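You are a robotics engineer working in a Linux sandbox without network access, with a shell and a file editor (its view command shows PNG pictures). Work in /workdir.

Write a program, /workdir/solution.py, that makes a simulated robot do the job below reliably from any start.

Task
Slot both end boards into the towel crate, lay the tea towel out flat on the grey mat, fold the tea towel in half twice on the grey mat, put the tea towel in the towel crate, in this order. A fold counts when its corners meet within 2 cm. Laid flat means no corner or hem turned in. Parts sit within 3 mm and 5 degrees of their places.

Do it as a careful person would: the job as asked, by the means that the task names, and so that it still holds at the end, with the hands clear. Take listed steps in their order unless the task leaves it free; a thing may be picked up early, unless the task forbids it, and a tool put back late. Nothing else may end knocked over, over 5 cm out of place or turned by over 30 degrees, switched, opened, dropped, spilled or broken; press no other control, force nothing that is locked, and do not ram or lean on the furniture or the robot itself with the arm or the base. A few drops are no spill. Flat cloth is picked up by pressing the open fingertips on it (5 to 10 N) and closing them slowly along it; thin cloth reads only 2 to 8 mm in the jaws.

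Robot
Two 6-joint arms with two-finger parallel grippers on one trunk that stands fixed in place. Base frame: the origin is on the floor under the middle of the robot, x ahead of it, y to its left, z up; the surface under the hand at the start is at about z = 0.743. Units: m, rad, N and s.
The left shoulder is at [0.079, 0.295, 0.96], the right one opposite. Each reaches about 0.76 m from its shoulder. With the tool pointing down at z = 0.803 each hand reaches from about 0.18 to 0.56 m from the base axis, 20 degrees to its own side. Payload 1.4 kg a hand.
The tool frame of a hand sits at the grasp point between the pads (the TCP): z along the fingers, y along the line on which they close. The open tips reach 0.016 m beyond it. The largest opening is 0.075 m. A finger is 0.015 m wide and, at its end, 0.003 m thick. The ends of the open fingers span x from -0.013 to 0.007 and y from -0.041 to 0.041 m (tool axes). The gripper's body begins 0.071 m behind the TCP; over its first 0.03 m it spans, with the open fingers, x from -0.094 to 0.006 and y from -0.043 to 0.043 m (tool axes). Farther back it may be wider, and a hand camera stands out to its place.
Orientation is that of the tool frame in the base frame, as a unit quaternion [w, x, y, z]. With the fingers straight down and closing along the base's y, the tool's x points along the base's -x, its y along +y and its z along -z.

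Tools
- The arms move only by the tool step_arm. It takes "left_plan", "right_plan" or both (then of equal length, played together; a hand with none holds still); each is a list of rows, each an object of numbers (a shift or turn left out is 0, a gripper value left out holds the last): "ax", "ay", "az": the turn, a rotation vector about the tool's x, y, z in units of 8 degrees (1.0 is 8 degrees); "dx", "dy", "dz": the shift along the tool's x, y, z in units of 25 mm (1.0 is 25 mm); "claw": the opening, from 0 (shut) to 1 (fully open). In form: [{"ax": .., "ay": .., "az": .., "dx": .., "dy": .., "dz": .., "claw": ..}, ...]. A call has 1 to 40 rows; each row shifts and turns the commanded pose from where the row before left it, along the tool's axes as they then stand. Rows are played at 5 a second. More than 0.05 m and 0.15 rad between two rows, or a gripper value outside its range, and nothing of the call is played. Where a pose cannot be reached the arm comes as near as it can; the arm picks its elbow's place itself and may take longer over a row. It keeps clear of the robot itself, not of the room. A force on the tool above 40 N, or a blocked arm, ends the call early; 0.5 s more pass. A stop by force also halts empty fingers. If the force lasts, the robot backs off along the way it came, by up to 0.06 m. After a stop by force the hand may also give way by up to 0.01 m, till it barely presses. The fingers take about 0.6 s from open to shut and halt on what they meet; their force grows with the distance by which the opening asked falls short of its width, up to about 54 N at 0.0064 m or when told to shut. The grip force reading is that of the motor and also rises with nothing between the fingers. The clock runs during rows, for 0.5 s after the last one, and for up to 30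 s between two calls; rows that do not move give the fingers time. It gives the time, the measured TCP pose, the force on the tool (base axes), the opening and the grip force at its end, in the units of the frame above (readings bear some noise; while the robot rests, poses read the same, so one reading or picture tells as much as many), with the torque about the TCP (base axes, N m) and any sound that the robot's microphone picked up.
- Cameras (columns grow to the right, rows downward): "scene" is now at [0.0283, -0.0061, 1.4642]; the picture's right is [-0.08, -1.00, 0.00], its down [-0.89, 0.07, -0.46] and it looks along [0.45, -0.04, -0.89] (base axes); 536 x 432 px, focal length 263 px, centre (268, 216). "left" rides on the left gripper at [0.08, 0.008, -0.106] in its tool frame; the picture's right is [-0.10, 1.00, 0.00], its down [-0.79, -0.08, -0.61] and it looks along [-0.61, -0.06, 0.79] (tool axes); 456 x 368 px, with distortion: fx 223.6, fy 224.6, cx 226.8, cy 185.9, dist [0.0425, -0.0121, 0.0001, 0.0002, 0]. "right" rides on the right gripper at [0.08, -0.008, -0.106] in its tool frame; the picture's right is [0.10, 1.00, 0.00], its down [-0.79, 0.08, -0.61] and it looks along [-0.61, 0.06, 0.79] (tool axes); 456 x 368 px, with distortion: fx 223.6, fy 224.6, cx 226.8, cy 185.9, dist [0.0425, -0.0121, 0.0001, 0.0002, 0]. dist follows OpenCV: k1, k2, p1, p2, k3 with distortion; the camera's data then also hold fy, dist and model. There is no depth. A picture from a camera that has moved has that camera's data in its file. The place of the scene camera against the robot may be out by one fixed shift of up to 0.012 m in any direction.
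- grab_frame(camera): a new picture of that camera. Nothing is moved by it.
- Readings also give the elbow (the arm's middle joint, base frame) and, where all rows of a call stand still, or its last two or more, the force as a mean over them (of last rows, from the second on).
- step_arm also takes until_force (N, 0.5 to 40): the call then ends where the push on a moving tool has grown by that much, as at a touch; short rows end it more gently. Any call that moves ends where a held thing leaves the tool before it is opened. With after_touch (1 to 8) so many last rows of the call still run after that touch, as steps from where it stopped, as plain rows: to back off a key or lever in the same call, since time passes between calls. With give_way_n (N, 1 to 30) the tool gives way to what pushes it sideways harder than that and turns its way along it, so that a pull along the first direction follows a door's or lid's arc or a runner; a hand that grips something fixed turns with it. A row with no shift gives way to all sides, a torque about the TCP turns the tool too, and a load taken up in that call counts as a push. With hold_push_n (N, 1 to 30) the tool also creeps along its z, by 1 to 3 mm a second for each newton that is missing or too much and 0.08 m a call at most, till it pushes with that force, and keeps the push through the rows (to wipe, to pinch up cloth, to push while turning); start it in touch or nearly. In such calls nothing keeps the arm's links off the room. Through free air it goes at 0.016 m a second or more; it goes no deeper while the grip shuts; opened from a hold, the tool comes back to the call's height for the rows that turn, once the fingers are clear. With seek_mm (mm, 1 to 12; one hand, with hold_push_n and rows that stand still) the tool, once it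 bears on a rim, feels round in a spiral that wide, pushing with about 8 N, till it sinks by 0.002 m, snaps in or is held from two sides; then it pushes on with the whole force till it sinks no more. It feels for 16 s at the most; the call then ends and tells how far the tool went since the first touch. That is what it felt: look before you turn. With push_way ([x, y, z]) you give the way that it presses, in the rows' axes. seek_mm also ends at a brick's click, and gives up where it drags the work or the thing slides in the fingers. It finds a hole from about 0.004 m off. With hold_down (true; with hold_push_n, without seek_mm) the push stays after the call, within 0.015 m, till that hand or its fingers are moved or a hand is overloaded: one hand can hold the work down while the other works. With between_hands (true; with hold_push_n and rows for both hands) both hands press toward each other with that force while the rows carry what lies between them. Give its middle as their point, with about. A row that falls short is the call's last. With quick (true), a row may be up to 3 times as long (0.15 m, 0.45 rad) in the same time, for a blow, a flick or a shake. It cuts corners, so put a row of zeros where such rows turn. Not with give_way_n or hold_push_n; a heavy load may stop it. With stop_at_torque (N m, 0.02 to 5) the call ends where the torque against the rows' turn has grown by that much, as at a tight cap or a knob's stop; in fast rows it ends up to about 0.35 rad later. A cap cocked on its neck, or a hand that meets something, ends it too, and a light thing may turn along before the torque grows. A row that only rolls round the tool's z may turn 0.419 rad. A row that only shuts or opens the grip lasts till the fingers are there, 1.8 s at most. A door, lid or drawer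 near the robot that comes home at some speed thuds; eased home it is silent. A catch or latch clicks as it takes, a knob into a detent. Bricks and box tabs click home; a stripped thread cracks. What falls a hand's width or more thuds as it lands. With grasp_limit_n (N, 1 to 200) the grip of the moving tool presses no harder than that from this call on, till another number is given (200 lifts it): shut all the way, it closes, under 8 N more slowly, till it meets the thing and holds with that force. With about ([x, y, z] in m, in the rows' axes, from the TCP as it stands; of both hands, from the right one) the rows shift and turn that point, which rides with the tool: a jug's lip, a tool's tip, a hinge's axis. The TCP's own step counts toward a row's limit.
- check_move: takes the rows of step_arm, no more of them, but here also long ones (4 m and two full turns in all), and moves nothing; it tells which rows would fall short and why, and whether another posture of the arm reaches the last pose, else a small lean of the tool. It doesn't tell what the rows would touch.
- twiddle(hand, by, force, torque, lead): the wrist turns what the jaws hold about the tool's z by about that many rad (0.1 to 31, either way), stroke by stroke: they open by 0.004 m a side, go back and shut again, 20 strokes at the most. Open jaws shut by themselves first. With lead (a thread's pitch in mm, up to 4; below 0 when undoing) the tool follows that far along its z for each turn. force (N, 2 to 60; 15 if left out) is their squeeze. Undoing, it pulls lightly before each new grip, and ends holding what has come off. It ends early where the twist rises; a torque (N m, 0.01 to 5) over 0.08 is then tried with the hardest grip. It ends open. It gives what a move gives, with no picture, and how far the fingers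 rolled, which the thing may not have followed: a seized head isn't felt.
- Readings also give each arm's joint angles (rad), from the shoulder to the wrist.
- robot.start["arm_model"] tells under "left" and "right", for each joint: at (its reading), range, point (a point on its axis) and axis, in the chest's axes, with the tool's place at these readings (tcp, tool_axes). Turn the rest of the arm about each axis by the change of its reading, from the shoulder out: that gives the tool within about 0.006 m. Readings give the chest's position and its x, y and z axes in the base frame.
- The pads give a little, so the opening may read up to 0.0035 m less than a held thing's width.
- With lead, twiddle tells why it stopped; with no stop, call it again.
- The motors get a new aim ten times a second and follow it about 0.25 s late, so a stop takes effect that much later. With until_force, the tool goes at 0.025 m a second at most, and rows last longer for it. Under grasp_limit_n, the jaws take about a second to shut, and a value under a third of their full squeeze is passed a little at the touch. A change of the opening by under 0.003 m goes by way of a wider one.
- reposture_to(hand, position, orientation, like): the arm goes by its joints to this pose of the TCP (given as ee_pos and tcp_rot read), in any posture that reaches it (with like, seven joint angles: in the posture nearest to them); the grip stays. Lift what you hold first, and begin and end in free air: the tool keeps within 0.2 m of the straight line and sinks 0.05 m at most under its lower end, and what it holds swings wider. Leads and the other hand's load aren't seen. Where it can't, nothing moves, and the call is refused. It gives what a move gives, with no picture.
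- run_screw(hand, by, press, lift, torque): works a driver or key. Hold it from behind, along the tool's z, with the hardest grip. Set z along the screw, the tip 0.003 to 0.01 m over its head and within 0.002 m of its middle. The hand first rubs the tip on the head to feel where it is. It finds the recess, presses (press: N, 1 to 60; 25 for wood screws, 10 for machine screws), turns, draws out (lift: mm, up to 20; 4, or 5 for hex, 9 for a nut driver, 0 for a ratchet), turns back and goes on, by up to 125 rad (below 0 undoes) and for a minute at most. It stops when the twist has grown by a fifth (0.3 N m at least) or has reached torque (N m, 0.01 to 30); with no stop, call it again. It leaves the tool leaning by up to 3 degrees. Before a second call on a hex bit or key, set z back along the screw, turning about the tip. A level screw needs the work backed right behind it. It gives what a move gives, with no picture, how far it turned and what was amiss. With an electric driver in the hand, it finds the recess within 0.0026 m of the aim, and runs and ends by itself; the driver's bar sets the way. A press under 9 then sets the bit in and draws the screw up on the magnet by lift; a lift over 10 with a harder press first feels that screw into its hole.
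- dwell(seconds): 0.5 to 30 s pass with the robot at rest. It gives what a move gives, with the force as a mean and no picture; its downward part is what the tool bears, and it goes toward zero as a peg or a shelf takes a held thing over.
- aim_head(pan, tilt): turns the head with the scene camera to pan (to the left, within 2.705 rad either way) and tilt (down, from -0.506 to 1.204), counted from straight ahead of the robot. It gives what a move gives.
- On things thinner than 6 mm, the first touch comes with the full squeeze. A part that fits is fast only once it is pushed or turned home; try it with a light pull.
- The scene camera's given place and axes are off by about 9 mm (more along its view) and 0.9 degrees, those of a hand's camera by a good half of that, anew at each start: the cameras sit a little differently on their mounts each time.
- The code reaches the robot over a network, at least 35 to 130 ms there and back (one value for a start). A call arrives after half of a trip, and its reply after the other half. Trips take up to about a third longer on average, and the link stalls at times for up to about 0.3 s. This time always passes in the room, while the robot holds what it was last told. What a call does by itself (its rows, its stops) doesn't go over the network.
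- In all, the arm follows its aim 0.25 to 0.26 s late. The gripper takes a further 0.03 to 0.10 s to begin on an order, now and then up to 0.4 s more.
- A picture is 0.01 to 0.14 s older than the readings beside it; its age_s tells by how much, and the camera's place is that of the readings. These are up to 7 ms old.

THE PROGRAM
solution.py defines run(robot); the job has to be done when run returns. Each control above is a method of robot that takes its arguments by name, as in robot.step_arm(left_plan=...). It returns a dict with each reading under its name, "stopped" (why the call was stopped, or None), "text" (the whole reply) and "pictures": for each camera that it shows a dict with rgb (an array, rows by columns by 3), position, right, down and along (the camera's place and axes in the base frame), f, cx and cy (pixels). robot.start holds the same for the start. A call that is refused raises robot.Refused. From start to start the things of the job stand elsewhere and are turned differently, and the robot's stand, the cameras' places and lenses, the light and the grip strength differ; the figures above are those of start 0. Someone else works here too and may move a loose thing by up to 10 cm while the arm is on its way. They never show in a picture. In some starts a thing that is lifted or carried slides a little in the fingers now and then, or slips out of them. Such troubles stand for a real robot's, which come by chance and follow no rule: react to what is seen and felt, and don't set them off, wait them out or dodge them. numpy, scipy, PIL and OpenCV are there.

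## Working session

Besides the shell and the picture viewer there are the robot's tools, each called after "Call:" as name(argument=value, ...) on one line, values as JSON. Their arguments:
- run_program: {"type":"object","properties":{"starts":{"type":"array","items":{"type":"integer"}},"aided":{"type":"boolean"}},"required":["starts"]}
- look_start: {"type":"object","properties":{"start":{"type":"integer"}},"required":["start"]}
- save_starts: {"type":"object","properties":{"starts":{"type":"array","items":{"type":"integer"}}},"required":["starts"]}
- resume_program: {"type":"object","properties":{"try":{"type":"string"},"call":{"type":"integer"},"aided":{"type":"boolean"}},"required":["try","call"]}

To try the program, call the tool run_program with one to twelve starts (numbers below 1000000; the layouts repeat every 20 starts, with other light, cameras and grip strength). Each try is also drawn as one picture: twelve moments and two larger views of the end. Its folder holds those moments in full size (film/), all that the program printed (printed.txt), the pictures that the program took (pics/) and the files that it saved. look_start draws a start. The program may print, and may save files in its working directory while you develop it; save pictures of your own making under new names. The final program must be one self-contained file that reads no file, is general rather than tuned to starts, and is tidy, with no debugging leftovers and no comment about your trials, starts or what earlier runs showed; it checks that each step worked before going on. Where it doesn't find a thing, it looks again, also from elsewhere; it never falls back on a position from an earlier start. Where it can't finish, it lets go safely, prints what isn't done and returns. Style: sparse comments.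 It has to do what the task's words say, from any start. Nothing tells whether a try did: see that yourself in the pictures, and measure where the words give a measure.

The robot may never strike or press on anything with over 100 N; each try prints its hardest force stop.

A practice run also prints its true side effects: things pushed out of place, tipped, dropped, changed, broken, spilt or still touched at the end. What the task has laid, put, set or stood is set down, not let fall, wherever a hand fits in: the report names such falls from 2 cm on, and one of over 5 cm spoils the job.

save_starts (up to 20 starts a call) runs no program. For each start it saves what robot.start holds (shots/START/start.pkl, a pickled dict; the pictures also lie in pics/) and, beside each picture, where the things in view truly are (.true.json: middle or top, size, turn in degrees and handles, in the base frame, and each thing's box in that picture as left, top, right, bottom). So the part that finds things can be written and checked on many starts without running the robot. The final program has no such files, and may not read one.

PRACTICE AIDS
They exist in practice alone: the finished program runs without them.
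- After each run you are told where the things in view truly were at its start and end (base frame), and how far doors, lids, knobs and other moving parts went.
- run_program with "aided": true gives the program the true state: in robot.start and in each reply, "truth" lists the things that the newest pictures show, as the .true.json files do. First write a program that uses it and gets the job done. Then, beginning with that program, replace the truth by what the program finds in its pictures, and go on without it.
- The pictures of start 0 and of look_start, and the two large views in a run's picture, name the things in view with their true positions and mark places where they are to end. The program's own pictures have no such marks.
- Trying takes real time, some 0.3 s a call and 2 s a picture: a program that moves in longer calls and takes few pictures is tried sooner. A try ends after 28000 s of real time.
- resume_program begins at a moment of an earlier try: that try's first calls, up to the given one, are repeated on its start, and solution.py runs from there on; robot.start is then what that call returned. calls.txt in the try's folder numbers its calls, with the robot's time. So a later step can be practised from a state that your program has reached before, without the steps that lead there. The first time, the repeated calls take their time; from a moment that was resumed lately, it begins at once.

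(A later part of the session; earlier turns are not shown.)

Call:
run_program(starts=[0], aided=true)

```text
start 0: the program ran to its end; ended at 24 s after 20 calls; force stops 0; side effects: none; picture: runs/002_start0/film.png
truly, at the start (base frame, m): end board middle [0.254, 0.306, 0.778], turned -67.0 degrees; end board middle [0.3, 0.326, 0.778], turned -67.0 degrees; tea towel middle [0.498, 0.309, 0.759], its own corners [[0.451, 0.386, 0.741], [0.403, 0.274, 0.741], [0.595, 0.3, 0.741], [0.554, 0.376, 0.741]], 24% lying open; grey mat top [0.445, -0.07, 0.743], turned -90.0 degrees; towel crate top [0.405, -0.465, 0.748], turned -90.0 degrees; board rest middle [0.277, 0.316, 0.75], turned -67.0 degrees
truly, at the end (base frame, m): end board middle [0.254, 0.306, 0.778], turned -67.0 degrees; end board middle [0.3, 0.326, 0.778], turned -67.0 degrees; tea towel middle [0.498, 0.309, 0.759], its own corners [[0.451, 0.386, 0.741], [0.403, 0.274, 0.741], [0.595, 0.3, 0.741], [0.554, 0.376, 0.741]], 24% lying open; grey mat top [0.445, -0.07, 0.743], turned -90.0 degrees; towel crate top [0.405, -0.465, 0.748], turned -90.0 degrees; towel crate middle [0.405, -0.465, 0.77], turned -90.0 degrees; board rest middle [0.277, 0.316, 0.75], turned -67.0 degrees
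ow 1 (row 1: joint 4 at its end (1 is at the shoulder); short by 0.02 m and 0.0 rad; no clear posture reaches the last pose from here; it does with the tool turned by [-0.262, 0.0, 0.0] rad about the base axes) dict_keys(['stopped', 'text', 'right hand would fall short', 'truth', 'pictures'])
{'stopped': None, 'text': 'right hand would fall short: row 1 (row 1: joint 4 at its end (1 is at the shoulder); short by 0.586 m and 0.0 rad; no clear posture reaches the last pose from here)', 'right hand would fall short': 'row 1 (row 1: joint 4 at its end (1 is at the shoulder); short by 0.586 m and 0.0 rad; no clear posture reaches the last pose from here)', 'truth': [{'name': 'end board', 'centre': [0.254, 0.306, 0.778], 'size': [0.234, 0.008, 0.066], 'yaw': -67.0, 'tilt': 0, 'foot_top_z': [0.745, 0.811]}, {'name': 'end board', 'centre': [0.3, 0.326, 0.778], 'size': [0.234, 0.008, 0.066], 'yaw': -67.0, 'tilt': 0, 'foot_top_z': [0.745, 0.811]}, {'name': 'tea towel', 'centre': [0.498, 0.309, 0.759], 'corners': [[0.407, 0.394, 0.744], [0.403, 0.274, 0.741], [0.64, 0.245, 0.745], [0.616, 0.364, 0.744]], 'top_z': 0.798, 'own_corners': [[0.451, 0.386, 0.741], [0.403, 0.274, 0.741], [0.595, 0.3, 0.741], [0.554, 0.376, 0.741]], 'lies_open': 0.24}, {'name': 'grey mat', 'top': [0.445, -0.07, 0.743], 'size': [0.49, 0.49], 'yaw': -90.0}, {'name': 'towel crate', 'top': [0.405, -0.465, 0.748], 'size': [0.228, 0.302], 'yaw': -90.0}, {'name': 'board rest', 'centre': [0.277, 0.316, 0.75], 'size': [0.14, 0.08, 0.02], 'yaw': -67.0, 'tilt': 0, 'foot_top_z': [0.74, 0.76]}], 'pictures': {}}
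move t 11.9 wall 10.0 None []
    left [0.4341, 0.3002, 0.9136] [0.003, 0.002, 1.0, -0.003] [-0.7, 0.6, -0.9] 0.0749 [-0.002, 0.585, 0.0, 1.33, 1.22, 1.566, -0.005]
    right [0.429, -0.4557, 0.9355] [-0.004, 0.001, 1.0, -0.005] [-7.8, 3.1, -2.4] 0.0748 [-0.356, 0.702, 0.0, 1.054, 1.391, 1.583, -0.354]
move t 13.4 wall 11.6 None []
    left [0.4341, 0.3002, 0.9136] [0.003, 0.002, 1.0, -0.003] [-1.0, 0.8, -0.1] 0.0749 [-0.002, 0.585, 0.0, 1.33, 1.22, 1.566, -0.005]
    right [0.3487, -0.4564, 0.8349] [-0.007, 0.0, 1.0, -0.004] [7.1, -2.2, -1.5] 0.0748 [-0.433, 0.497, 0.0, 1.796, 0.857, 1.585, -0.435]
dwell t 24.1 wall 19.1 None []
    left [0.4341, 0.3001, 0.9136] [0.003, 0.002, 1.0, -0.003] [-0.9, -0.5, -0.5] 0.0749 [-0.002, 0.585, 0.0, 1.33, 1.22, 1.566, -0.005]
    right [0.3483, -0.456, 0.8346] [-0.008, 0.0, 1.0, -0.004] [1.7, -0.3, 0.0] 0.0748 [-0.433, 0.499, 0.0, 1.796, 0.857, 1.585, -0.433]
```

```bash
cd /workdir && ls -R runs | head -60; cut -c1-420 runs/002_start0/printed.txt | head -90; cat runs/002_start0/calls.txt | cut -c1-200
```

```text
runs:
002_start0

runs/002_start0:
calls.txt
film
film.png
log.pkl
pics
printed.txt
solution.py

runs/002_start0/film:
00_0s.png
01_0s.png
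02_5s.png
03_5s.png
04_12s.png
05_12s.png
06_14s.png
07_14s.png
08_24s.png
09_24s.png
10_24s.png
11_24s.png

runs/002_start0/pics:
000_left.json
000_left.png
000_right.json
000_right.png
000_scene.json
000_scene.png
013_left.json
013_left.png
018_right.json
018_right.png
020_right.json
020_right.png
021_scene.json
021_scene.png
['Refused', 'start']
start t 0.0 wall 0.0 None ['scene', 'right', 'left']
    left [0.333, 0.2111, 0.9636] [0.0, 0.001, 1.0, -0.005] [-0.2, -0.1, -1.4] 0.0749 [0.269, 0.216, 0.0, 1.649, 1.272, 1.562, 0.267]
    right [0.2548, -0.0932, 1.0106] [-0.004, -0.001, 1.0, -0.001] [-0.5, 0.2, -0.8] 0.0748 [0.71, 0.18, 0.0, 1.51, 1.459, 1.567, 0.71]
[{'name': 'end board', 'centre': [0.254, 0.306, 0.778], 'size': [0.234, 0.008, 0.066], 'yaw': -67.0, 'tilt': 0, 'foot_top_z': [0.745, 0.811]}, {'name': 'end board', 'centre': [0.3, 0.326, 0.778], 'size': [0.234, 0.008, 0.066], 'yaw': -67.0, 'tilt': 0, 'foot_top_z': [0.745, 0.811]}, {'name': 'tea towel', 'centre': [0.498, 0.309, 0.759], 'corners': [[0.407, 0.394, 0.744], [0.403, 0.274, 0.741], [0.64, 0.245, 0.745], [0
zero t 0.8 wall 0.5 None []
    left [0.3331, 0.2112, 0.9636] [0.0, 0.0, 1.0, -0.005] [0.2, 0.7, -0.5] 0.0749 [0.269, 0.216, 0.0, 1.649, 1.272, 1.56, 0.267]
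    right [0.2548, -0.0932, 1.0106] [-0.004, -0.001, 1.0, -0.001] [-0.2, -0.1, -0.4] 0.0748 [0.71, 0.18, 0.0, 1.51, 1.459, 1.567, 0.71]
time: 0.8
left_ee_pos: [0.3331, 0.2112, 0.9636]
left_tcp_rot: [0.0, 0.0, 1.0, -0.005]
left_wrist_force: [0.2, 0.7, -0.5]
left_mean force: [-0.36, -0.03, -0.15]
left_ft_torque: [-0.01, 0.0, 0.02]
left_grip_width: 0.0749
left_grip_force: 0.1
left_joint angles: [0.269, 0.216, 0.0, 1.649, 1.272, 1.56, 0.267]
left_elbow: [0.132, 0.2797, 1.2159]
right_ee_pos: [0.2548, -0.0932, 1.0106]
right_tcp_rot: [-0.004, -0.001, 1.0, -0.001]
right_wrist_force: [-0.2, -0.1, -0.4]
right_mean force: [-0.11, 0.31, 0.06]
right_ft_torque: [-0.01, 0.02, 0.01]
right_grip_width: 0.0748
right_grip_force: 0.1
right_joint angles: [0.71, 0.18, 0.0, 1.51, 1.459, 1.567, 0.71]
right_elbow: [0.1078, -0.2565, 1.2211]
left joints allow a turn about the tool's z of: [2.443, -1.745]
chest position: [0.0001, 0.0001, 0.96]
chest axes: [[1.0, 0.0, 0.0], [0.0, 1.0, 0.0], [0.0, 0.0, 1.0]]
head pan, tilt: [-0.082, 1.098]
dict_keys(['stopped', 'text', 'time', 'left_ee_pos', 'left_tcp_rot', 'left_wrist_force', 'left_mean force', 'left_ft_torque', 'left_grip_width', 'left_grip_force', 'left_joint angles', 'left_elbow', 'right_ee_pos', 'right_tcp_rot', 'right_wrist_force', 'right_mean force', 'right_ft_torque', 'right_grip_width', 'right_grip_force', 'right_joint angles', 'right_elbow', "left joints allow a turn about the tool's z of", '
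zero t 1.6 wall 0.8 None []
    left [0.3331, 0.2112, 0.9636] [0.0, 0.0, 1.0, -0.005] [-0.6, -0.2, 0.8] 0.0749 [0.269, 0.216, 0.0, 1.649, 1.272, 1.56, 0.267]
    right [0.2548, -0.0932, 1.0106] [-0.004, -0.001, 1.0, -0.001] [-0.5, -0.3, 0.3] 0.0748 [0.71, 0.18, 0.0, 1.51, 1.459, 1.567, 0.71]
move t 2.9 wall 1.5 None []
    left [0.4328, 0.312, 0.9132] [0.003, -0.001, 1.0, -0.003] [-6.5, -0.2, -0.6] 0.0749 [-0.03, 0.581, 0.0, 1.337, 1.218, 1.566, -0.028]
    right [0.2548, -0.0932, 1.0106] [-0.004, -0.001, 1.0, -0.001] [-0.8, -0.5, -0.2] 0.0748 [0.71, 0.18, 0.0, 1.508, 1.459, 1.567, 0.71]
time: 2.9
left_ee_pos: [0.4328, 0.312, 0.9132]
left_tcp_rot: [0.003, -0.001, 1.0, -0.003]
left_wrist_force: [-6.5, -0.2, -0.6]
left_ft_torque: [0.02, 0.04, 0.07]
left_grip_width: 0.0749
left_grip_force: 0.1
left_joint angles: [-0.03, 0.581, 0.0, 1.337, 1.218, 1.566, -0.028]
left_elbow: [0.2223, 0.3063, 1.1804]
right_ee_pos: [0.2548, -0.0932, 1.0106]
right_tcp_rot: [-0.004, -0.001, 1.0, -0.001]
right_wrist_force: [-0.8, -0.5, -0.2]
right_ft_torque: [0.01, 0.01, 0.06]
right_grip_width: 0.0748
right_grip_force: 0.1
right_joint angles: [0.71, 0.18, 0.0, 1.508, 1.459, 1.567, 0.71]
right_elbow: [0.1078, -0.2565, 1.2211]
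left joints allow a turn about the tool's z of: [2.094, -2.094]
chest position: [0.0001, 0.0001, 0.96]
chest axes: [[1.0, 0.0, 0.0], [0.0, 1.0, 0.0], [0.0, 0.0, 1.0]]
head pan, tilt: [-0.082, 1.098]
zero t 3.7 wall 2.0 None []
    left [0.4328, 0.3116, 0.9134] [0.004, -0.001, 1.0, -0.002] [-2.5, 0.6, 0.8] 0.0749 [-0.03, 0.579, 0.0, 1.339, 1.218, 1.566, -0.028]
    right [0.2548, -0.0932, 1.0106] [-0.004, -0.001, 1.0, -0.001] [0.6, 0.9, -0.1] 0.0748 [0.71, 0.18, 0.0, 1.51, 1.459, 1.567, 0.71]
zero t 4.5 wall 2.6 None []
    left [0.4328, 0.3116, 0.9134] [0.004, -0.001, 1.0, -0.002] [-2.0, 0.0, -0.3] 0.0749 [-0.03, 0.579, 0.0, 1.337, 1.218, 1.566, -0.028]
    right [0.2548, -0.0932, 1.0106] [-0.004, -0.001, 1.0, -0.001] [-0.2, -0.3, 0.9] 0.0748 [0.71, 0.18, 0.0, 1.508, 1.459, 1.567, 0.71]
2mm t 5.3 wall 3.2 None []
    left [0.4328, 0.3107, 0.9135] [0.004, 0.0, 1.0, -0.003] [-1.5, 0.0, -0.8] 0.0749 [-0.028, 0.579, 0.0, 1.337, 1.218, 1.566, -0.026]
    right [0.2548, -0.0932, 1.0106] [-0.004, -0.001, 1.0, -0.001] [-0.9, -0.1, -0.2] 0.0748 [0.71, 0.18, 0.0, 1.51, 1.459, 1.567, 0.71]
2mm t 6.1 wall 4.1 None []
    left [0.4339, 0.3087, 0.9135] [0.003, 0.001, 1.0, -0.003] [-3.2, 0.5, -0.2] 0.0749 [-0.023, 0.583, 0.0, 1.332, 1.22, 1.566, -0.024]
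    right [0.2548, -0.0932, 1.0106] [-0.004, -0.001, 1.0, -0.001] [0.0, 0.2, 0.0] 0.0748 [0.71, 0.18, 0.0, 1.51, 1.459, 1.567, 0.71]
2mm t 6.8 wall 5.0 None []
    left [0.4341, 0.3066, 0.9138] [0.003, 0.002, 1.0, -0.003] [-1.4, 0.2, -1.1] 0.0749 [-0.017, 0.583, 0.0, 1.332, 1.22, 1.566, -0.021]
    right [0.2548, -0.0932, 1.0106] [-0.004, -0.001, 1.0, -0.001] [-0.6, -0.4, -0.8] 0.0748 [0.71, 0.18, 0.0, 1.51, 1.459, 1.567, 0.71]
2mm t 7.6 wall 5.4 None []
    left [0.4342, 0.3043, 0.914] [0.004, 0.002, 1.0, -0.003] [5.7, 0.7, 0.9] 0.0749 [-0.012, 0.581, 0.0, 1.332, 1.218, 1.566, -0.016]
    right [0.2548, -0.0932, 1.0106] [-0.004, -0.001, 1.0, -0.001] [0.9, -0.8, -0.1] 0.0748 [0.71, 0.18, 0.0, 1.51, 1.459, 1.567, 0.71]
2mm t 8.4 wall 5.8 None []
    left [0.4338, 0.3023, 0.9137] [0.003, 0.002, 1.0, -0.003] [-1.9, -0.8, -1.1] 0.0749 [-0.007, 0.583, 0.0, 1.33, 1.22, 1.566, -0.01]
    right [0.2548, -0.0932, 1.0106] [-0.004, -0.001, 1.0, -0.001] [-0.4, -0.3, 0.7] 0.0748 [0.71, 0.18, 0.0, 1.51, 1.459, 1.567, 0.71]
2mm t 9.2 wall 6.2 None []
    left [0.4341, 0.3003, 0.9138] [0.003, 0.002, 1.0, -0.003] [1.3, 0.9, -0.4] 0.0749 [-0.002, 0.583, 0.0, 1.33, 1.22, 1.566, -0.005]
    right [0.2548, -0.0932, 1.0106] [-0.004, -0.001, 1.0, -0.001] [0.7, 0.2, -0.5] 0.0748 [0.71, 0.18, 0.0, 1.51, 1.459, 1.567, 0.71]
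taken dict_keys(['stopped', 'text', 'taken', 'truth', 'pictures'])
right hand would fall short: row 1 (row 1: joint 4 at its end (1 is at the shoulder); short by 0.02 m and 0.0 rad; no clear posture reaches the last pose from here; it does with the tool turned by [-0.262, 0.0, 0.0] rad about the base axes) dict_keys(['stopped', 'text', 'right hand would fall short', 'truth', 'pictures'])
{'stopped': None, 'text': 'right hand would fall short: row 1 (row 1: joint 4 at its end (1 is at the shoulder); short by 0.586 m and 0.0 rad; no clear posture reaches the last pose from here)', 'right hand would fall short': 'row 1 (row 1: joint 4 at its end (1 is at the shoulder); short by 0.586 m and 0.0 rad; no clear posture reaches the last pose from here)', 'truth': [{'name': 'end board', 'centre': [0.254, 0.30
move t 11.9 wall 10.0 None []
    left [0.4341, 0.3002, 0.9136] [0.003, 0.002, 1.0, -0.003] [-0.7, 0.6, -0.9] 0.0749 [-0.002, 0.585, 0.0, 1.33, 1.22, 1.566, -0.005]
    right [0.429, -0.4557, 0.9355] [-0.004, 0.001, 1.0, -0.005] [-7.8, 3.1, -2.4] 0.0748 [-0.356, 0.702, 0.0, 1.054, 1.391, 1.583, -0.354]
move t 13.4 wall 11.6 None []
1 0.8 s step_arm
2 1.6 s step_arm
3 2.9 s step_arm
4 3.7 s step_arm
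5 4.5 s step_arm
6 5.3 s step_arm
7 6.1 s step_arm
8 6.8 s step_arm
9 7.6 s step_arm
10 8.4 s step_arm
11 9.2 s step_arm
12 9.2 s grab_frame
13 9.3 s check_move
14 9.3 s check_move
15 11.9 s step_arm
16 12.0 s grab_frame
17 13.4 s step_arm
18 13.4 s grab_frame
19 13.5 s grab_frame
20 24.1 s dwell
```

View /workdir/runs/002_start0/film.png

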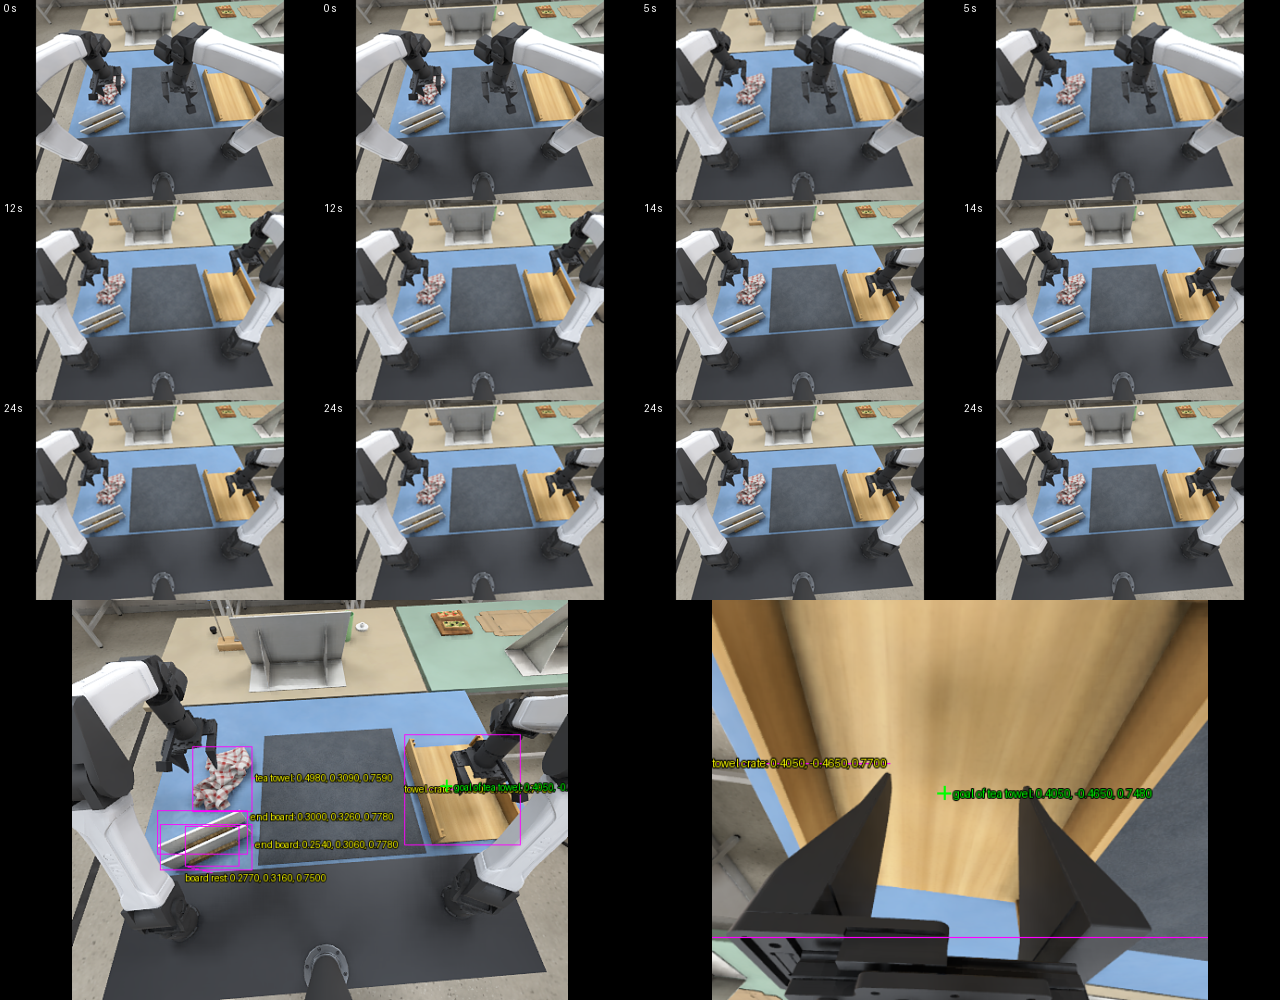

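```bash
cd /workdir && cat > tools.py <<'EOF'
import numpy as np, cv2, sys
def mont(ims, out, cols=2, scale=1.0, labels=None):
    ims=[cv2.imread(i) if isinstance(i,str) else (i[...,::-1] if i.ndim==3 else cv2.cvtColor(i.astype(np.uint8),cv2.COLOR_GRAY2BGR)) for i in ims]
    ims=[cv2.resize(np.ascontiguousarray(i),None,fx=scale,fy=scale,interpolation=cv2.INTER_CUBIC if scale>1 else cv2.INTER_AREA) for i in ims]
    h=max(i.shape[0] for i in ims); w=max(i.shape[1] for i in ims)
    rows=(len(ims)+cols-1)//cols
    W=np.zeros((rows*h,cols*w,3),np.uint8)
    for k,i in enumerate(ims):
        W[(k//cols)*h:(k//cols)*h+i.shape[0],(k%cols)*w:(k%cols)*w+i.shape[1]]=i
        if labels: cv2.putText(W,str(labels[k]),((k%cols)*w+4,(k//cols)*h+14),0,0.5,(0,255,255),1)
    cv2.imwrite(out,W)
if __name__=='__main__':
    mont(sys.argv[3:],'tmp/v.png',int(sys.argv[1]),float(sys.argv[2]),[a.split('/')[-1][:-4] for a in sys.argv[3:]])
EOF
python3 tools.py 2 1.7 runs/002_start0/pics/013_left.png runs/002_start0/pics/018_right.png
```

```text
(no output)
```

View /workdir/tmp/v.png

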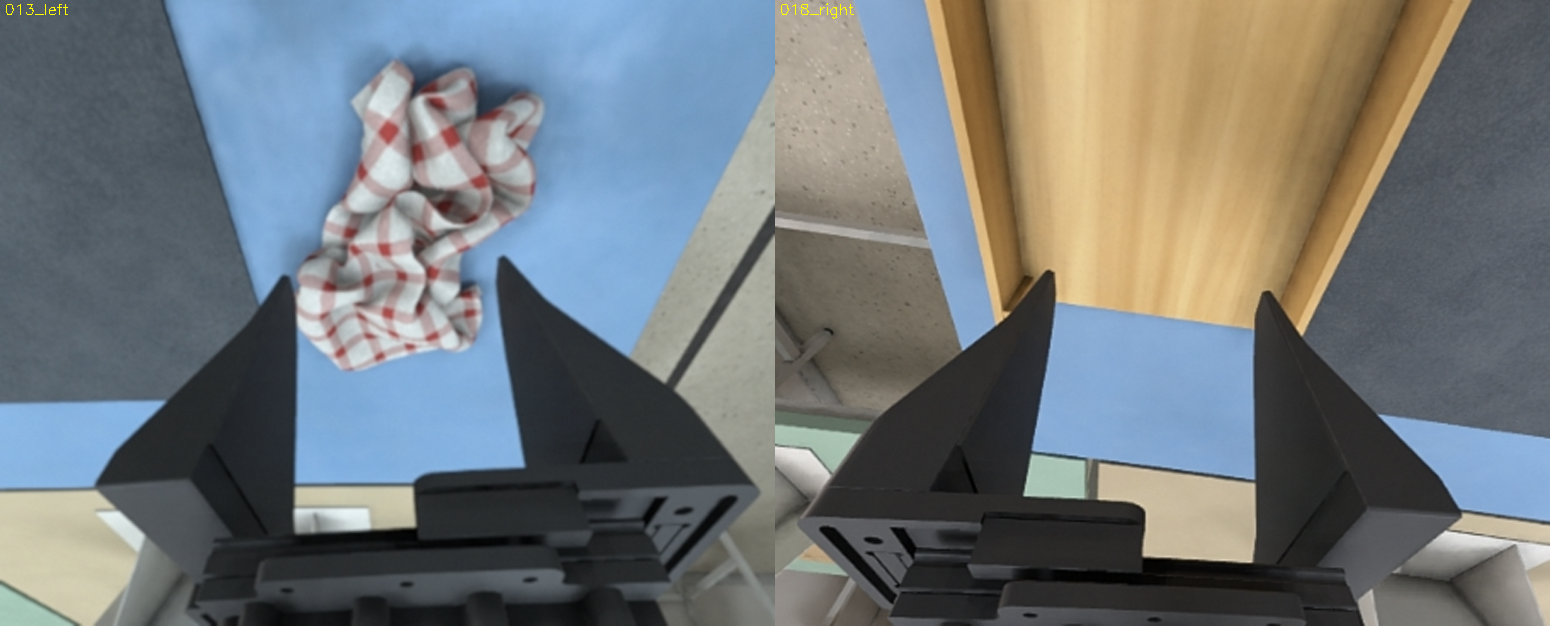

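```bash
mkdir -p /workdir/src && cd /workdir && cat > src/a_core.py <<'EOF'
"""Slots two end boards into a crate, then spreads, folds and stows a tea towel."""
import cv2
import numpy as np
from scipy import ndimage, optimize
from scipy.spatial.transform import Rotation

HANDS = ("left", "right")
SIDE = {"left": 1.0, "right": -1.0}
OTHER = {"left": "right", "right": "left"}
UP = np.array([0.0, 0.0, 1.0])
TIP = 0.016


class Failed(Exception):
    """A step could not be done."""


# ---------------------------------------------------------------- geometry

def unit(v):
    v = np.asarray(v, float)
    return v / max(np.linalg.norm(v), 1e-12)


def norm(v):
    return float(np.linalg.norm(v))


def turn(vector):
    return cv2.Rodrigues(np.asarray(vector, float))[0]


def turn_vector(matrix):
    return Rotation.from_matrix(matrix).as_rotvec()


def wrap(angle, period=2 * np.pi):
    return (angle + period / 2) % period - period / 2


def heading(v):
    return float(np.arctan2(v[1], v[0]))


def level(angle):
    return np.array([np.cos(angle), np.sin(angle), 0.0])


def at(xy, z):
    return np.array([xy[0], xy[1], z], float)


def pose(position, rotation=np.eye(3)):
    matrix = np.eye(4)
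    matrix[:3, :3] = rotation
    matrix[:3, 3] = position
    return matrix


def inverse(frame):
    return pose(-frame[:3, :3].T @ frame[:3, 3], frame[:3, :3].T)


def apply(frame, points):
    return np.asarray(points, float) @ frame[:3, :3].T + frame[:3, 3]


def shifted(frame, by):
    return pose(frame[:3, 3] + by, frame[:3, :3])


def blend(a, b, share):
    spin = turn_vector(a[:3, :3].T @ b[:3, :3])
    return pose(a[:3, 3] + share * (b[:3, 3] - a[:3, 3]), a[:3, :3] @ turn(share * spin))


def gap(a, b):
    return norm(a[:3, 3] - b[:3, 3]), norm(turn_vector(a[:3, :3].T @ b[:3, :3]))


def downward(yaw=0.0, lean=0.0, toward=None):
    """Fingers down, the camera looking along yaw; the tips then swing by lean toward a heading."""
    swing = np.cross(level(yaw if toward is None else toward), UP)
    return turn(lean * swing) @ turn(yaw * UP) @ np.diag([-1.0, 1.0, -1.0])


# ---------------------------------------------------------------- kinematics

class Arm:
    """Forward and inverse kinematics of one arm."""

    def __init__(self, model, chest):
        self.used = [i for i, axis in enumerate(model["axis"]) if norm(axis) > 0.5]
        self.rest = np.array(model["at"])[self.used]
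        self.range = np.array(model["range"])[self.used]
        self.points = apply(chest, np.array(model["point"])[self.used])
        self.axes = np.array([chest[:3, :3] @ unit(model["axis"][i]) for i in self.used])
        axes = Rotation.from_matrix(np.array(model["tool_axes"]).T).as_matrix()
        self.tool = chest @ pose(model["tcp"], axes)
        self.base = self.points[0]

    def forward(self, joints):
        frame = np.eye(4)
        points, axes = [], []
        for point, axis, angle in zip(self.points, self.axes, joints - self.rest):
            points.append(frame[:3, :3] @ point + frame[:3, 3])
            axes.append(frame[:3, :3] @ axis)
            spin = turn(axis * angle)
            frame = frame @ pose(point - spin @ point, spin)
        return frame @ self.tool, np.array(points), np.array(axes)

    def solve(self, goal, seed=None, margin=0.04):
        """Joint angles for a tool pose, or None where it is out of reach."""
        low, high = self.range[:, 0] + margin, self.range[:, 1] - margin
        if seed is None:
            swing = wrap(self.bearing(goal[:3, 3] - 0.2 * goal[:3, 2]) - self.bearing(self.points[3]))
            seed = np.array([self.rest[0] + swing * self.axes[0, 2], 0.5, 1.6, 0.8, np.pi / 2, 0.0])
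        joints = np.clip(seed, low, high)
        for _ in range(30):
            tool, points, axes = self.forward(joints)
            spin = cv2.Rodrigues(goal[:3, :3] @ tool[:3, :3].T)[0].ravel()
            error = np.r_[goal[:3, 3] - tool[:3, 3], 0.2 * spin]
            if norm(error) < 3e-4:
                return joints
            jacobian = np.r_[np.cross(axes, tool[:3, 3] - points).T, 0.2 * axes.T]
            step = np.linalg.solve(jacobian.T @ jacobian + 2e-5 * np.eye(6), jacobian.T @ error)
            moved = np.clip(joints + step * min(1.0, 0.5 / np.abs(step).max()), low, high)
            if np.abs(moved - joints).max() < 1e-4:
                break
            joints = moved
        return None

    def bearing(self, point):
        return heading(np.asarray(point)[:2] - self.base[:2])
EOF
cat > tmp/reach.py <<'EOF'
exec(open('/workdir/src/a_core.py').read())
import pickle,time
d=pickle.load(open('/workdir/shots/0/start.pkl','rb'))
chest=pose(d['chest position'],np.array(d['chest axes']).T)
A={h:Arm(d['arm_model'][h],chest) for h in HANDS}
if __name__=='__main__':
  for tag,r in pickle.load(open('/workdir/runs/002_start0/log.pkl','rb')):
    if 'time' not in r or tag!='move': continue
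    for h in HANDS:
        T=A[h].forward(np.array(r[h+'_joint angles'])[A[h].used])[0]
        q=r[h+'_tcp_rot']; R=Rotation.from_quat(q,scalar_first=True).as_matrix()
        print(h,np.round(T[:3,3]-r[h+'_ee_pos'],4),np.round(np.degrees(turn_vector(T[:3,:3]@R.T)),2))
  t=time.time()
  for z in (0.76,0.8,0.85,0.9,0.95,1.0,1.05,1.1,1.15,1.2,1.3):
    s=f'z {z}: '
    for lean in (-20,0,15,30,45,60,90):
        ok=[x for x in np.arange(0.1,0.9,0.01) if A['right'].solve(pose([x,-0.3,z],downward(0,np.radians(lean)))) is not None]
        s+=f' {lean}:{min(ok)-0.06:.2f}-{max(ok)-0.06:.2f}' if ok else f' {lean}:   none  '
    print(s)
  print(time.time()-t)
  for yaw in (90,-90):
   for lean in (-30,-15,0,15,20,30,40,50):
    s=f'yaw {yaw} lean(toward -y) {lean}: '
    for off in (0,0.04,0.07):
      for x in (0.25,0.562):
        ok=[z for z in np.arange(0.76,1.1,0.01) if A['right'].solve(pose([x,-0.465+off,z],downward(np.radians(yaw),np.radians(lean),-np.pi/2))) is not None]
        s+=f' {min(ok):.2f}-{max(ok):.2f}' if ok else '    none  '
      s+=' |'
    print(s)
EOF
python3 tmp/reach.py
```

```text
left [ 0.0002 -0.0003  0.    ] [0.08 0.01 0.  ]
right [ 0.0007 -0.      0.    ] [ 0.07 -0.08 -0.11]
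left [ 0.0003  0.     -0.0003] [ 0.07 -0.04  0.06]
right [-0.0003  0.0003  0.    ] [0.03 0.08 0.  ]
left [ 0.0003  0.     -0.0003] [ 0.07 -0.04  0.06]
right [-0.0002  0.0002  0.0005] [-0.07 -0.01  0.12]
z 0.76:  -20:0.04-0.40 0:0.07-0.49 15:0.13-0.55 30:0.20-0.61 45:0.26-0.67 60:0.32-0.72 90:0.59-0.75
z 0.8:  -20:0.04-0.39 0:0.04-0.48 15:0.09-0.54 30:0.17-0.61 45:0.25-0.67 60:0.31-0.72 90:0.58-0.76
z 0.85:  -20:0.04-0.36 0:0.04-0.47 15:0.04-0.53 30:0.09-0.60 45:0.19-0.66 60:0.29-0.72 90:0.54-0.77
z 0.9:  -20:0.04-0.32 0:0.04-0.44 15:0.06-0.52 30:0.10-0.59 45:0.15-0.65 60:0.19-0.71 90:0.48-0.77
z 0.95:  -20:0.06-0.23 0:0.04-0.40 15:0.06-0.50 30:0.10-0.56 45:0.15-0.63 60:0.18-0.70 90:0.35-0.77
z 1.0:  -20:   none   0:0.12-0.33 15:0.08-0.46 30:0.10-0.54 45:0.15-0.61 60:0.18-0.68 90:0.31-0.77
z 1.05:  -20:   none   0:   none   15:0.14-0.40 30:0.10-0.50 45:0.15-0.58 60:0.18-0.65 90:0.23-0.75
z 1.1:  -20:   none   0:   none   15:   none   30:0.14-0.45 45:0.15-0.54 60:0.18-0.62 90:0.21-0.74
z 1.15:  -20:   none   0:   none   15:   none   30:0.25-0.34 45:0.15-0.49 60:0.18-0.58 90:0.21-0.72
z 1.2:  -20:   none   0:   none   15:   none   30:   none   45:0.19-0.42 60:0.18-0.53 90:0.21-0.69
z 1.3:  -20:   none   0:   none   15:   none   30:   none   45:   none   60:0.27-0.32 90:0.21-0.60
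35.03911113739014
yaw 90 lean(toward -y) -30:     none      none   |    none      none   |    none   0.76-0.76 |
yaw 90 lean(toward -y) -15:     none      none   |    none   0.76-0.82 |    none   0.76-0.84 |
yaw 90 lean(toward -y) 0:     none   0.76-0.85 | 0.76-1.01 0.76-0.87 | 0.76-1.01 0.76-0.88 |
yaw 90 lean(toward -y) 15:  0.76-1.06 0.76-0.90 | 0.76-1.04 0.76-0.90 | 0.76-1.03 0.76-0.90 |
yaw 90 lean(toward -y) 20:  0.76-1.07 0.76-0.91 | 0.76-1.05 0.76-0.91 | 0.76-1.03 0.76-0.91 |
yaw 90 lean(toward -y) 30:  0.76-1.09 0.76-0.92 | 0.76-1.06 0.76-0.91 | 0.76-1.03 0.76-0.91 |
yaw 90 lean(toward -y) 40:  0.76-1.10 0.76-0.96 | 0.76-1.06 0.76-0.94 | 0.76-1.03 0.76-0.88 |
yaw 90 lean(toward -y) 50:  0.76-1.10 0.76-0.97 | 0.76-1.06 0.76-0.95 | 0.76-1.03 0.76-0.92 |
yaw -90 lean(toward -y) -30:  0.76-0.93    none   | 0.76-0.95    none   | 0.76-0.96    none   |
yaw -90 lean(toward -y) -15:  0.76-0.98    none   | 0.76-0.99    none   | 0.76-0.99    none   |
yaw -90 lean(toward -y) 0:  0.76-1.02    none   | 0.76-1.02 0.76-0.80 | 0.76-1.02 0.76-0.84 |
yaw -90 lean(toward -y) 15:  0.76-1.06 0.76-0.83 | 0.76-1.05 0.76-0.86 | 0.76-1.04 0.76-0.87 |
yaw -90 lean(toward -y) 20:  0.76-1.07 0.76-0.85 | 0.76-1.06 0.76-0.87 | 0.76-1.04 0.76-0.88 |
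yaw -90 lean(toward -y) 30:  0.76-1.09 0.76-0.89 | 0.76-1.07 0.76-0.89 | 0.76-1.05 0.76-0.89 |
yaw -90 lean(toward -y) 40:  0.76-1.10 0.76-0.92 | 0.76-1.08 0.76-0.91 | 0.76-1.04 0.76-0.90 |
yaw -90 lean(toward -y) 50:  0.76-1.10 0.76-0.94 | 0.76-1.07 0.76-0.92 | 0.76-1.03 0.76-0.90 |
```

```bash
cd /workdir && python3 - <<'EOF'
s=open('src/a_core.py').read()
i=s.index('class Arm:')
s=s[:i]+'''class Arm:
    """Closed-form inverse kinematics: a swivel, three joints in one plane, a side swing and a roll."""

    def __init__(self, model, chest):
        self.used = [i for i, axis in enumerate(model["axis"]) if norm(axis) > 0.5]
        self.rest = np.array(model["at"])[self.used]
        self.range = np.array(model["range"])[self.used]
        self.points = points = apply(chest, np.array(model["point"])[self.used])
        self.axes = axes = np.array([chest[:3, :3] @ unit(model["axis"][i]) for i in self.used])
        self.tool = chest @ pose(model["tcp"], Rotation.from_matrix(np.array(model["tool_axes"]).T).as_matrix())
        self.base = points[0]
        wrist = points[5] + axes[5] * ((points[4] - points[5]) @ axes[5])
        self.wrist = apply(inverse(self.tool), wrist)
        out = level(heading(wrist - self.base))
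        self.shoulder = np.array([(points[1] - self.base) @ out, points[1, 2]])
        self.links = [norm(points[2] - points[1]), norm(points[3] - points[2]), norm(wrist - points[3])]
        across = np.cross(UP, out)
        swing = unit(np.cross(wrist - points[3], across))
        self.signs = np.sign([axes[0] @ UP, *(axes[1:4] @ across), axes[4] @ swing, axes[5] @ self.tool[:3, 2]])
        self.zero = self.rest - self.signs * self.angles(self.tool)

    def angles(self, tool):
        wrist = apply(tool, self.wrist)
        swivel = heading(wrist - self.base)
        out = level(swivel)
        across = np.array([-out[1], out[0], 0.0])
        pointing = tool[:3, 2]
        pitch = np.arctan2(pointing @ out, pointing[2])
        reach = np.array([(wrist - self.base) @ out, wrist[2]]) - self.shoulder
        reach -= self.links[2] * np.array([np.sin(pitch), np.cos(pitch)])
        upper, fore = self.links[:2]
        cosine = (reach @ reach - upper ** 2 - fore ** 2) / (2 * upper * fore)
        if abs(cosine) > 0.985:
            return None
        elbow = np.arccos(cosine)
        lift = np.arctan2(*reach) - np.arctan2(fore * np.sin(elbow), upper + fore * cosine)
        swing = UP * np.sin(pitch) - out * np.cos(pitch)
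        roll = np.arctan2(tool[:3, 1] @ swing, -tool[:3, 0] @ swing)
        return np.array([swivel, lift, elbow, pitch - lift - elbow, np.arcsin(np.clip(pointing @ across, -1, 1)), roll])

    def joints(self, tool):
        angles = self.angles(tool)
        if angles is None:
            return None
        middle = self.range.mean(1)
        return middle + wrap(self.zero + self.signs * angles - middle)

    def room(self, tool):
        """How far (rad) a pose stays from the ends of the joints; below zero it is out of reach."""
        joints = self.joints(tool)
        if joints is None:
            return -1.0
        return float(min((joints - self.range[:, 0]).min(), (self.range[:, 1] - joints).min()))

    def forward(self, joints):
        frame = np.eye(4)
        for point, axis, angle in zip(self.points, self.axes, joints - self.rest):
            spin = turn(axis * angle)
            frame = frame @ pose(point - spin @ point, spin)
        return frame @ self.tool

    def bearing(self, point):
        return heading(np.asarray(point)[:2] - self.base[:2])


# ---------------------------------------------------------------- pictures

class View:
    """A picture, freed of lens distortion, with the pose of its camera."""

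    def __init__(self, picture):
        self.lens = np.array([[picture["f"], 0, picture["cx"] - 0.5],
                              [0, picture.get("fy", picture["f"]), picture["cy"] - 0.5], [0, 0, 1.0]])
        self.rgb = np.ascontiguousarray(picture["rgb"], np.uint8)
        if picture.get("dist") is not None:
            size = self.rgb.shape[1::-1]
            maps = cv2.initUndistortRectifyMap(self.lens, np.array(picture["dist"], float), None, self.lens, size, cv2.CV_32FC1)
            self.rgb = cv2.remap(self.rgb, *maps, cv2.INTER_CUBIC, borderMode=cv2.BORDER_REPLICATE)
        axes = np.array([picture["right"], picture["down"], picture["along"]]).T
        self.told = pose(picture["position"], Rotation.from_matrix(axes).as_matrix())
        self.pose = self.told

    def project(self, points, camera=None):
        local = apply(inverse(self.pose if camera is None else camera), points)
        return (local / np.maximum(local[..., 2:], 1e-3)) @ self.lens[:2].T

    def rays(self, pixels, camera=None):
        pixels = np.asarray(pixels, float)
        local = np.concatenate([pixels, np.ones_like(pixels[..., :1])], -1) @ np.linalg.inv(self.lens).T
        return local @ (self.pose if camera is None else camera)[:3, :3].T

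    def on_level(self, pixels, z, camera=None):
        origin = (self.pose if camera is None else camera)[:3, 3]
        rays = self.rays(pixels, camera)
        return origin + rays * (z - origin[2]) / np.minimum(rays[..., 2:], -1e-3)
EOF'''[:-3]
open('src/a_core.py','w').write(s)
EOF
cat > tmp/reach.py <<'EOF'
exec(open('/workdir/src/a_core.py').read())
import pickle,time
d=pickle.load(open('/workdir/shots/0/start.pkl','rb'))
chest=pose(d['chest position'],np.array(d['chest axes']).T)
A={h:Arm(d['arm_model'][h],chest) for h in HANDS}
if __name__=='__main__':
  rng=np.random.default_rng(0)
  for h in HANDS:
    a=A[h]; print(a.wrist,a.links,a.shoulder,a.signs,a.zero)
    e=[]
    for i in range(300):
        q=rng.uniform(a.range[:,0],a.range[:,1]); q[1]=rng.uniform(0,1.5); q[2]=rng.uniform(0.2,1.8)
        T=a.forward(q); q2=a.joints(T)
        e.append(9 if q2 is None else np.abs(q-q2).max())
    print(np.percentile(e,[50,80,90,95,99]))
EOF
python3 tmp/reach.py
cat > src/b_motion.py <<'EOF'


# ---------------------------------------------------------------- motion

class Body:
    """The robot, moved through poses given in the base frame."""

    def __init__(self, robot):
        self.robot = robot
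        self.state = robot.start
        chest = pose(self.state["chest position"], np.array(self.state["chest axes"]).T)
        self.arms = {hand: Arm(robot.start["arm_model"][hand], chest) for hand in HANDS}
        self.claw = {hand: self.width(hand) / OPENING for hand in HANDS}

    def tool(self, hand):
        w, x, y, z = self.state[hand + "_tcp_rot"]
        return pose(self.state[hand + "_ee_pos"], Rotation.from_quat([x, y, z, w]).as_matrix())

    def width(self, hand):
        return self.state[hand + "_grip_width"]

    def play(self, rows, **options):
        for first in range(0, len(next(iter(rows.values()))), 40):
            plans = {hand + "_plan": plan[first:first + 40] for hand, plan in rows.items()}
            self.state = self.robot.step_arm(**plans, **options)
            if self.state["stopped"]:
                break
        return self.state["stopped"]

    def follow(self, paths, speed=0.2, spin=0.7, claw=None, **options):
        """Leads the hands together through their lists of poses; returns why they were stopped, if so."""
        paths = {hand: [self.tool(hand), *path] for hand, path in paths.items()}
        rows = {hand: [] for hand in paths}
        for leg in range(1, max(map(len, paths.values()))):
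            ends = {hand: (path[min(leg - 1, len(path) - 1)], path[min(leg, len(path) - 1)]) for hand, path in paths.items()}
            seconds = max(max(np.divide(gap(a, b), (speed, spin))) for a, b in ends.values())
            count = max(1, int(np.ceil(5 * seconds - 1e-6)))
            for hand, (a, b) in ends.items():
                frames = [blend(a, b, k / count) for k in range(count + 1)]
                rows[hand] += [row_between(p, q) for p, q in zip(frames, frames[1:])]
        if claw is not None:
            for hand in rows:
                rows[hand][0]["claw"] = self.claw[hand] = float(claw)
        return self.play(rows, **options)

    def move(self, hand, *path, **options):
        return self.follow({hand: path}, **options)

    def look(self, camera):
        return View(self.robot.grab_frame(camera=camera)["pictures"][camera])


def row_between(a, b):
    step = inverse(a) @ b
    values = np.r_[step[:3, 3] / 0.025, turn_vector(step[:3, :3]) / np.radians(8)]
    return {key: round(float(value), 5) for key, value in zip(("dx", "dy", "dz", "ax", "ay", "az"), values)}

OPENING = 0.075
EOF
cat > src/z_dev.py <<'EOF'

import pickle as _pickle, time as _time, traceback as _tb
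class _Spy:
    def __init__(s, robot):
        s.r=robot; s.start=robot.start; s.Refused=robot.Refused; s.log=[('start',{},robot.start)]; s.n=0
        if 'arm_model' not in s.start: s.start['arm_model']=_ARM_MODEL
    def __getattr__(s, name):
        def call(**kw):
            out=getattr(s.r,name)(**kw); s.n+=1
            s.log.append((name,kw,{k:v for k,v in out.items() if k!='text' or out['stopped'] or 'sound' in out['text'] or len(kw)>2}))
            if 'truth' in out: s.truth=out['truth']
            return out
        return call
_run=run
def run(robot):
    global SPY
    SPY=_Spy(robot); t=_time.time(); c=_time.process_time()
    try: _run(SPY)
    except Exception: _tb.print_exc(); print('CRASH',_tb.format_exc()[-600:])
    _pickle.dump(SPY.log,open('log.pkl','wb'))
    print('wall',round(_time.time()-t),'cpu',round(_time.process_time()-c))
EOF
cat > build.py <<'EOF'
import sys,pickle
parts=sys.argv[1:]
s=''.join(open(p).read() for p in parts)
if any('z_dev' in p for p in parts):
    s+='\n_ARM_MODEL='+repr(pickle.load(open('shots/0/start.pkl','rb'))['arm_model'])+'\n'
open('solution.py','w').write(s)
compile(s,'solution.py','exec')
EOF
cat > tmp/e1.py <<'EOF'

def run(robot):
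    b=Body(robot); r=np.radians
    def P(x,y,z,yaw=0,lean=0,toward=None): return pose([x,y,z],downward(r(yaw),r(lean),None if toward is None else r(toward)))
    L=[P(0.3,0.33,0.93,0),P(0.27,0.33,0.88,-60),P(0.26,0.33,0.86,-67,0),P(0.23,0.30,0.87,23,10),P(0.33,0.05,0.98,-40),P(0.36,0.0,0.9,-40),P(0.36,0.0,0.9,20),P(0.36,0.0,0.9,-100),P(0.4,0.0,1.0,-40,25),P(0.5,-0.1,0.9,-40,40),P(0.3,0.1,0.8,-40,0),P(0.3,0.2,0.95,0,0),P(0.2,0.55,0.97,60,0),P(0.2,0.55,0.97,60,0)]
    R=[P(0.3,-0.465,0.97,0),P(0.25,-0.465,0.86,0),P(0.25,-0.52,0.84,-90),P(0.25,-0.40,0.84,70),P(0.4,-0.43,0.93,70),P(0.56,-0.41,0.84,90,10,-90),P(0.56,-0.465,0.86,0,20),P(0.56,-0.53,0.85,-90,30,-90),P(0.35,-0.4,0.97,-30,0),P(0.3,-0.3,0.98,20,10),P(0.33,-0.2,0.98,30,0),P(0.4,-0.1,0.9,30,0),P(0.4,-0.1,0.9,90,0),P(0.15,-0.57,0.97,-70,0)]
    for l,rr in zip(L,R):
        print(b.arms['left'].room(l),b.arms['right'].room(rr))
        st=b.follow({'left':[l],'right':[rr]})
        print(st,np.round(gap(l,b.tool('left')),4),np.round(gap(rr,b.tool('right')),4))
        b.state=robot.dwell(seconds=0.5)
        b.look('left'); b.look('right'); b.look('scene')
EOF
python3 build.py src/a_core.py src/b_motion.py tmp/e1.py src/z_dev.py
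```

```text
[-4.39906662e-02  5.59698364e-05 -1.66247554e-01] [0.2640484425252306, 0.2522313620468319, 0.07403035910804939] [0.02001449 0.96      ] [-1.  1.  1.  1.  1. -1.] [-2.25785481e-05  2.63672409e-04  2.39689997e-01 -2.39786190e-01
  1.57072964e+00 -6.80528263e-05]
[5.43748212e-04 1.77295192e-03 9.00000000e+00 9.00000000e+00
 9.00000000e+00]
[-4.40531335e-02 -4.58302374e-05 -1.66333271e-01] [0.26395903091199596, 0.25225837944456864, 0.07402611925554607] [0.01999037 0.96      ] [ 1.  1.  1.  1. -1.  1.] [ 4.57362567e-05 -1.26804978e-04  2.40546640e-01  6.04259474e+00
  1.57076496e+00  6.02091542e-05]
[3.88300598e-04 1.17087995e-03 9.00000000e+00 9.00000000e+00
 9.00000000e+00]
```

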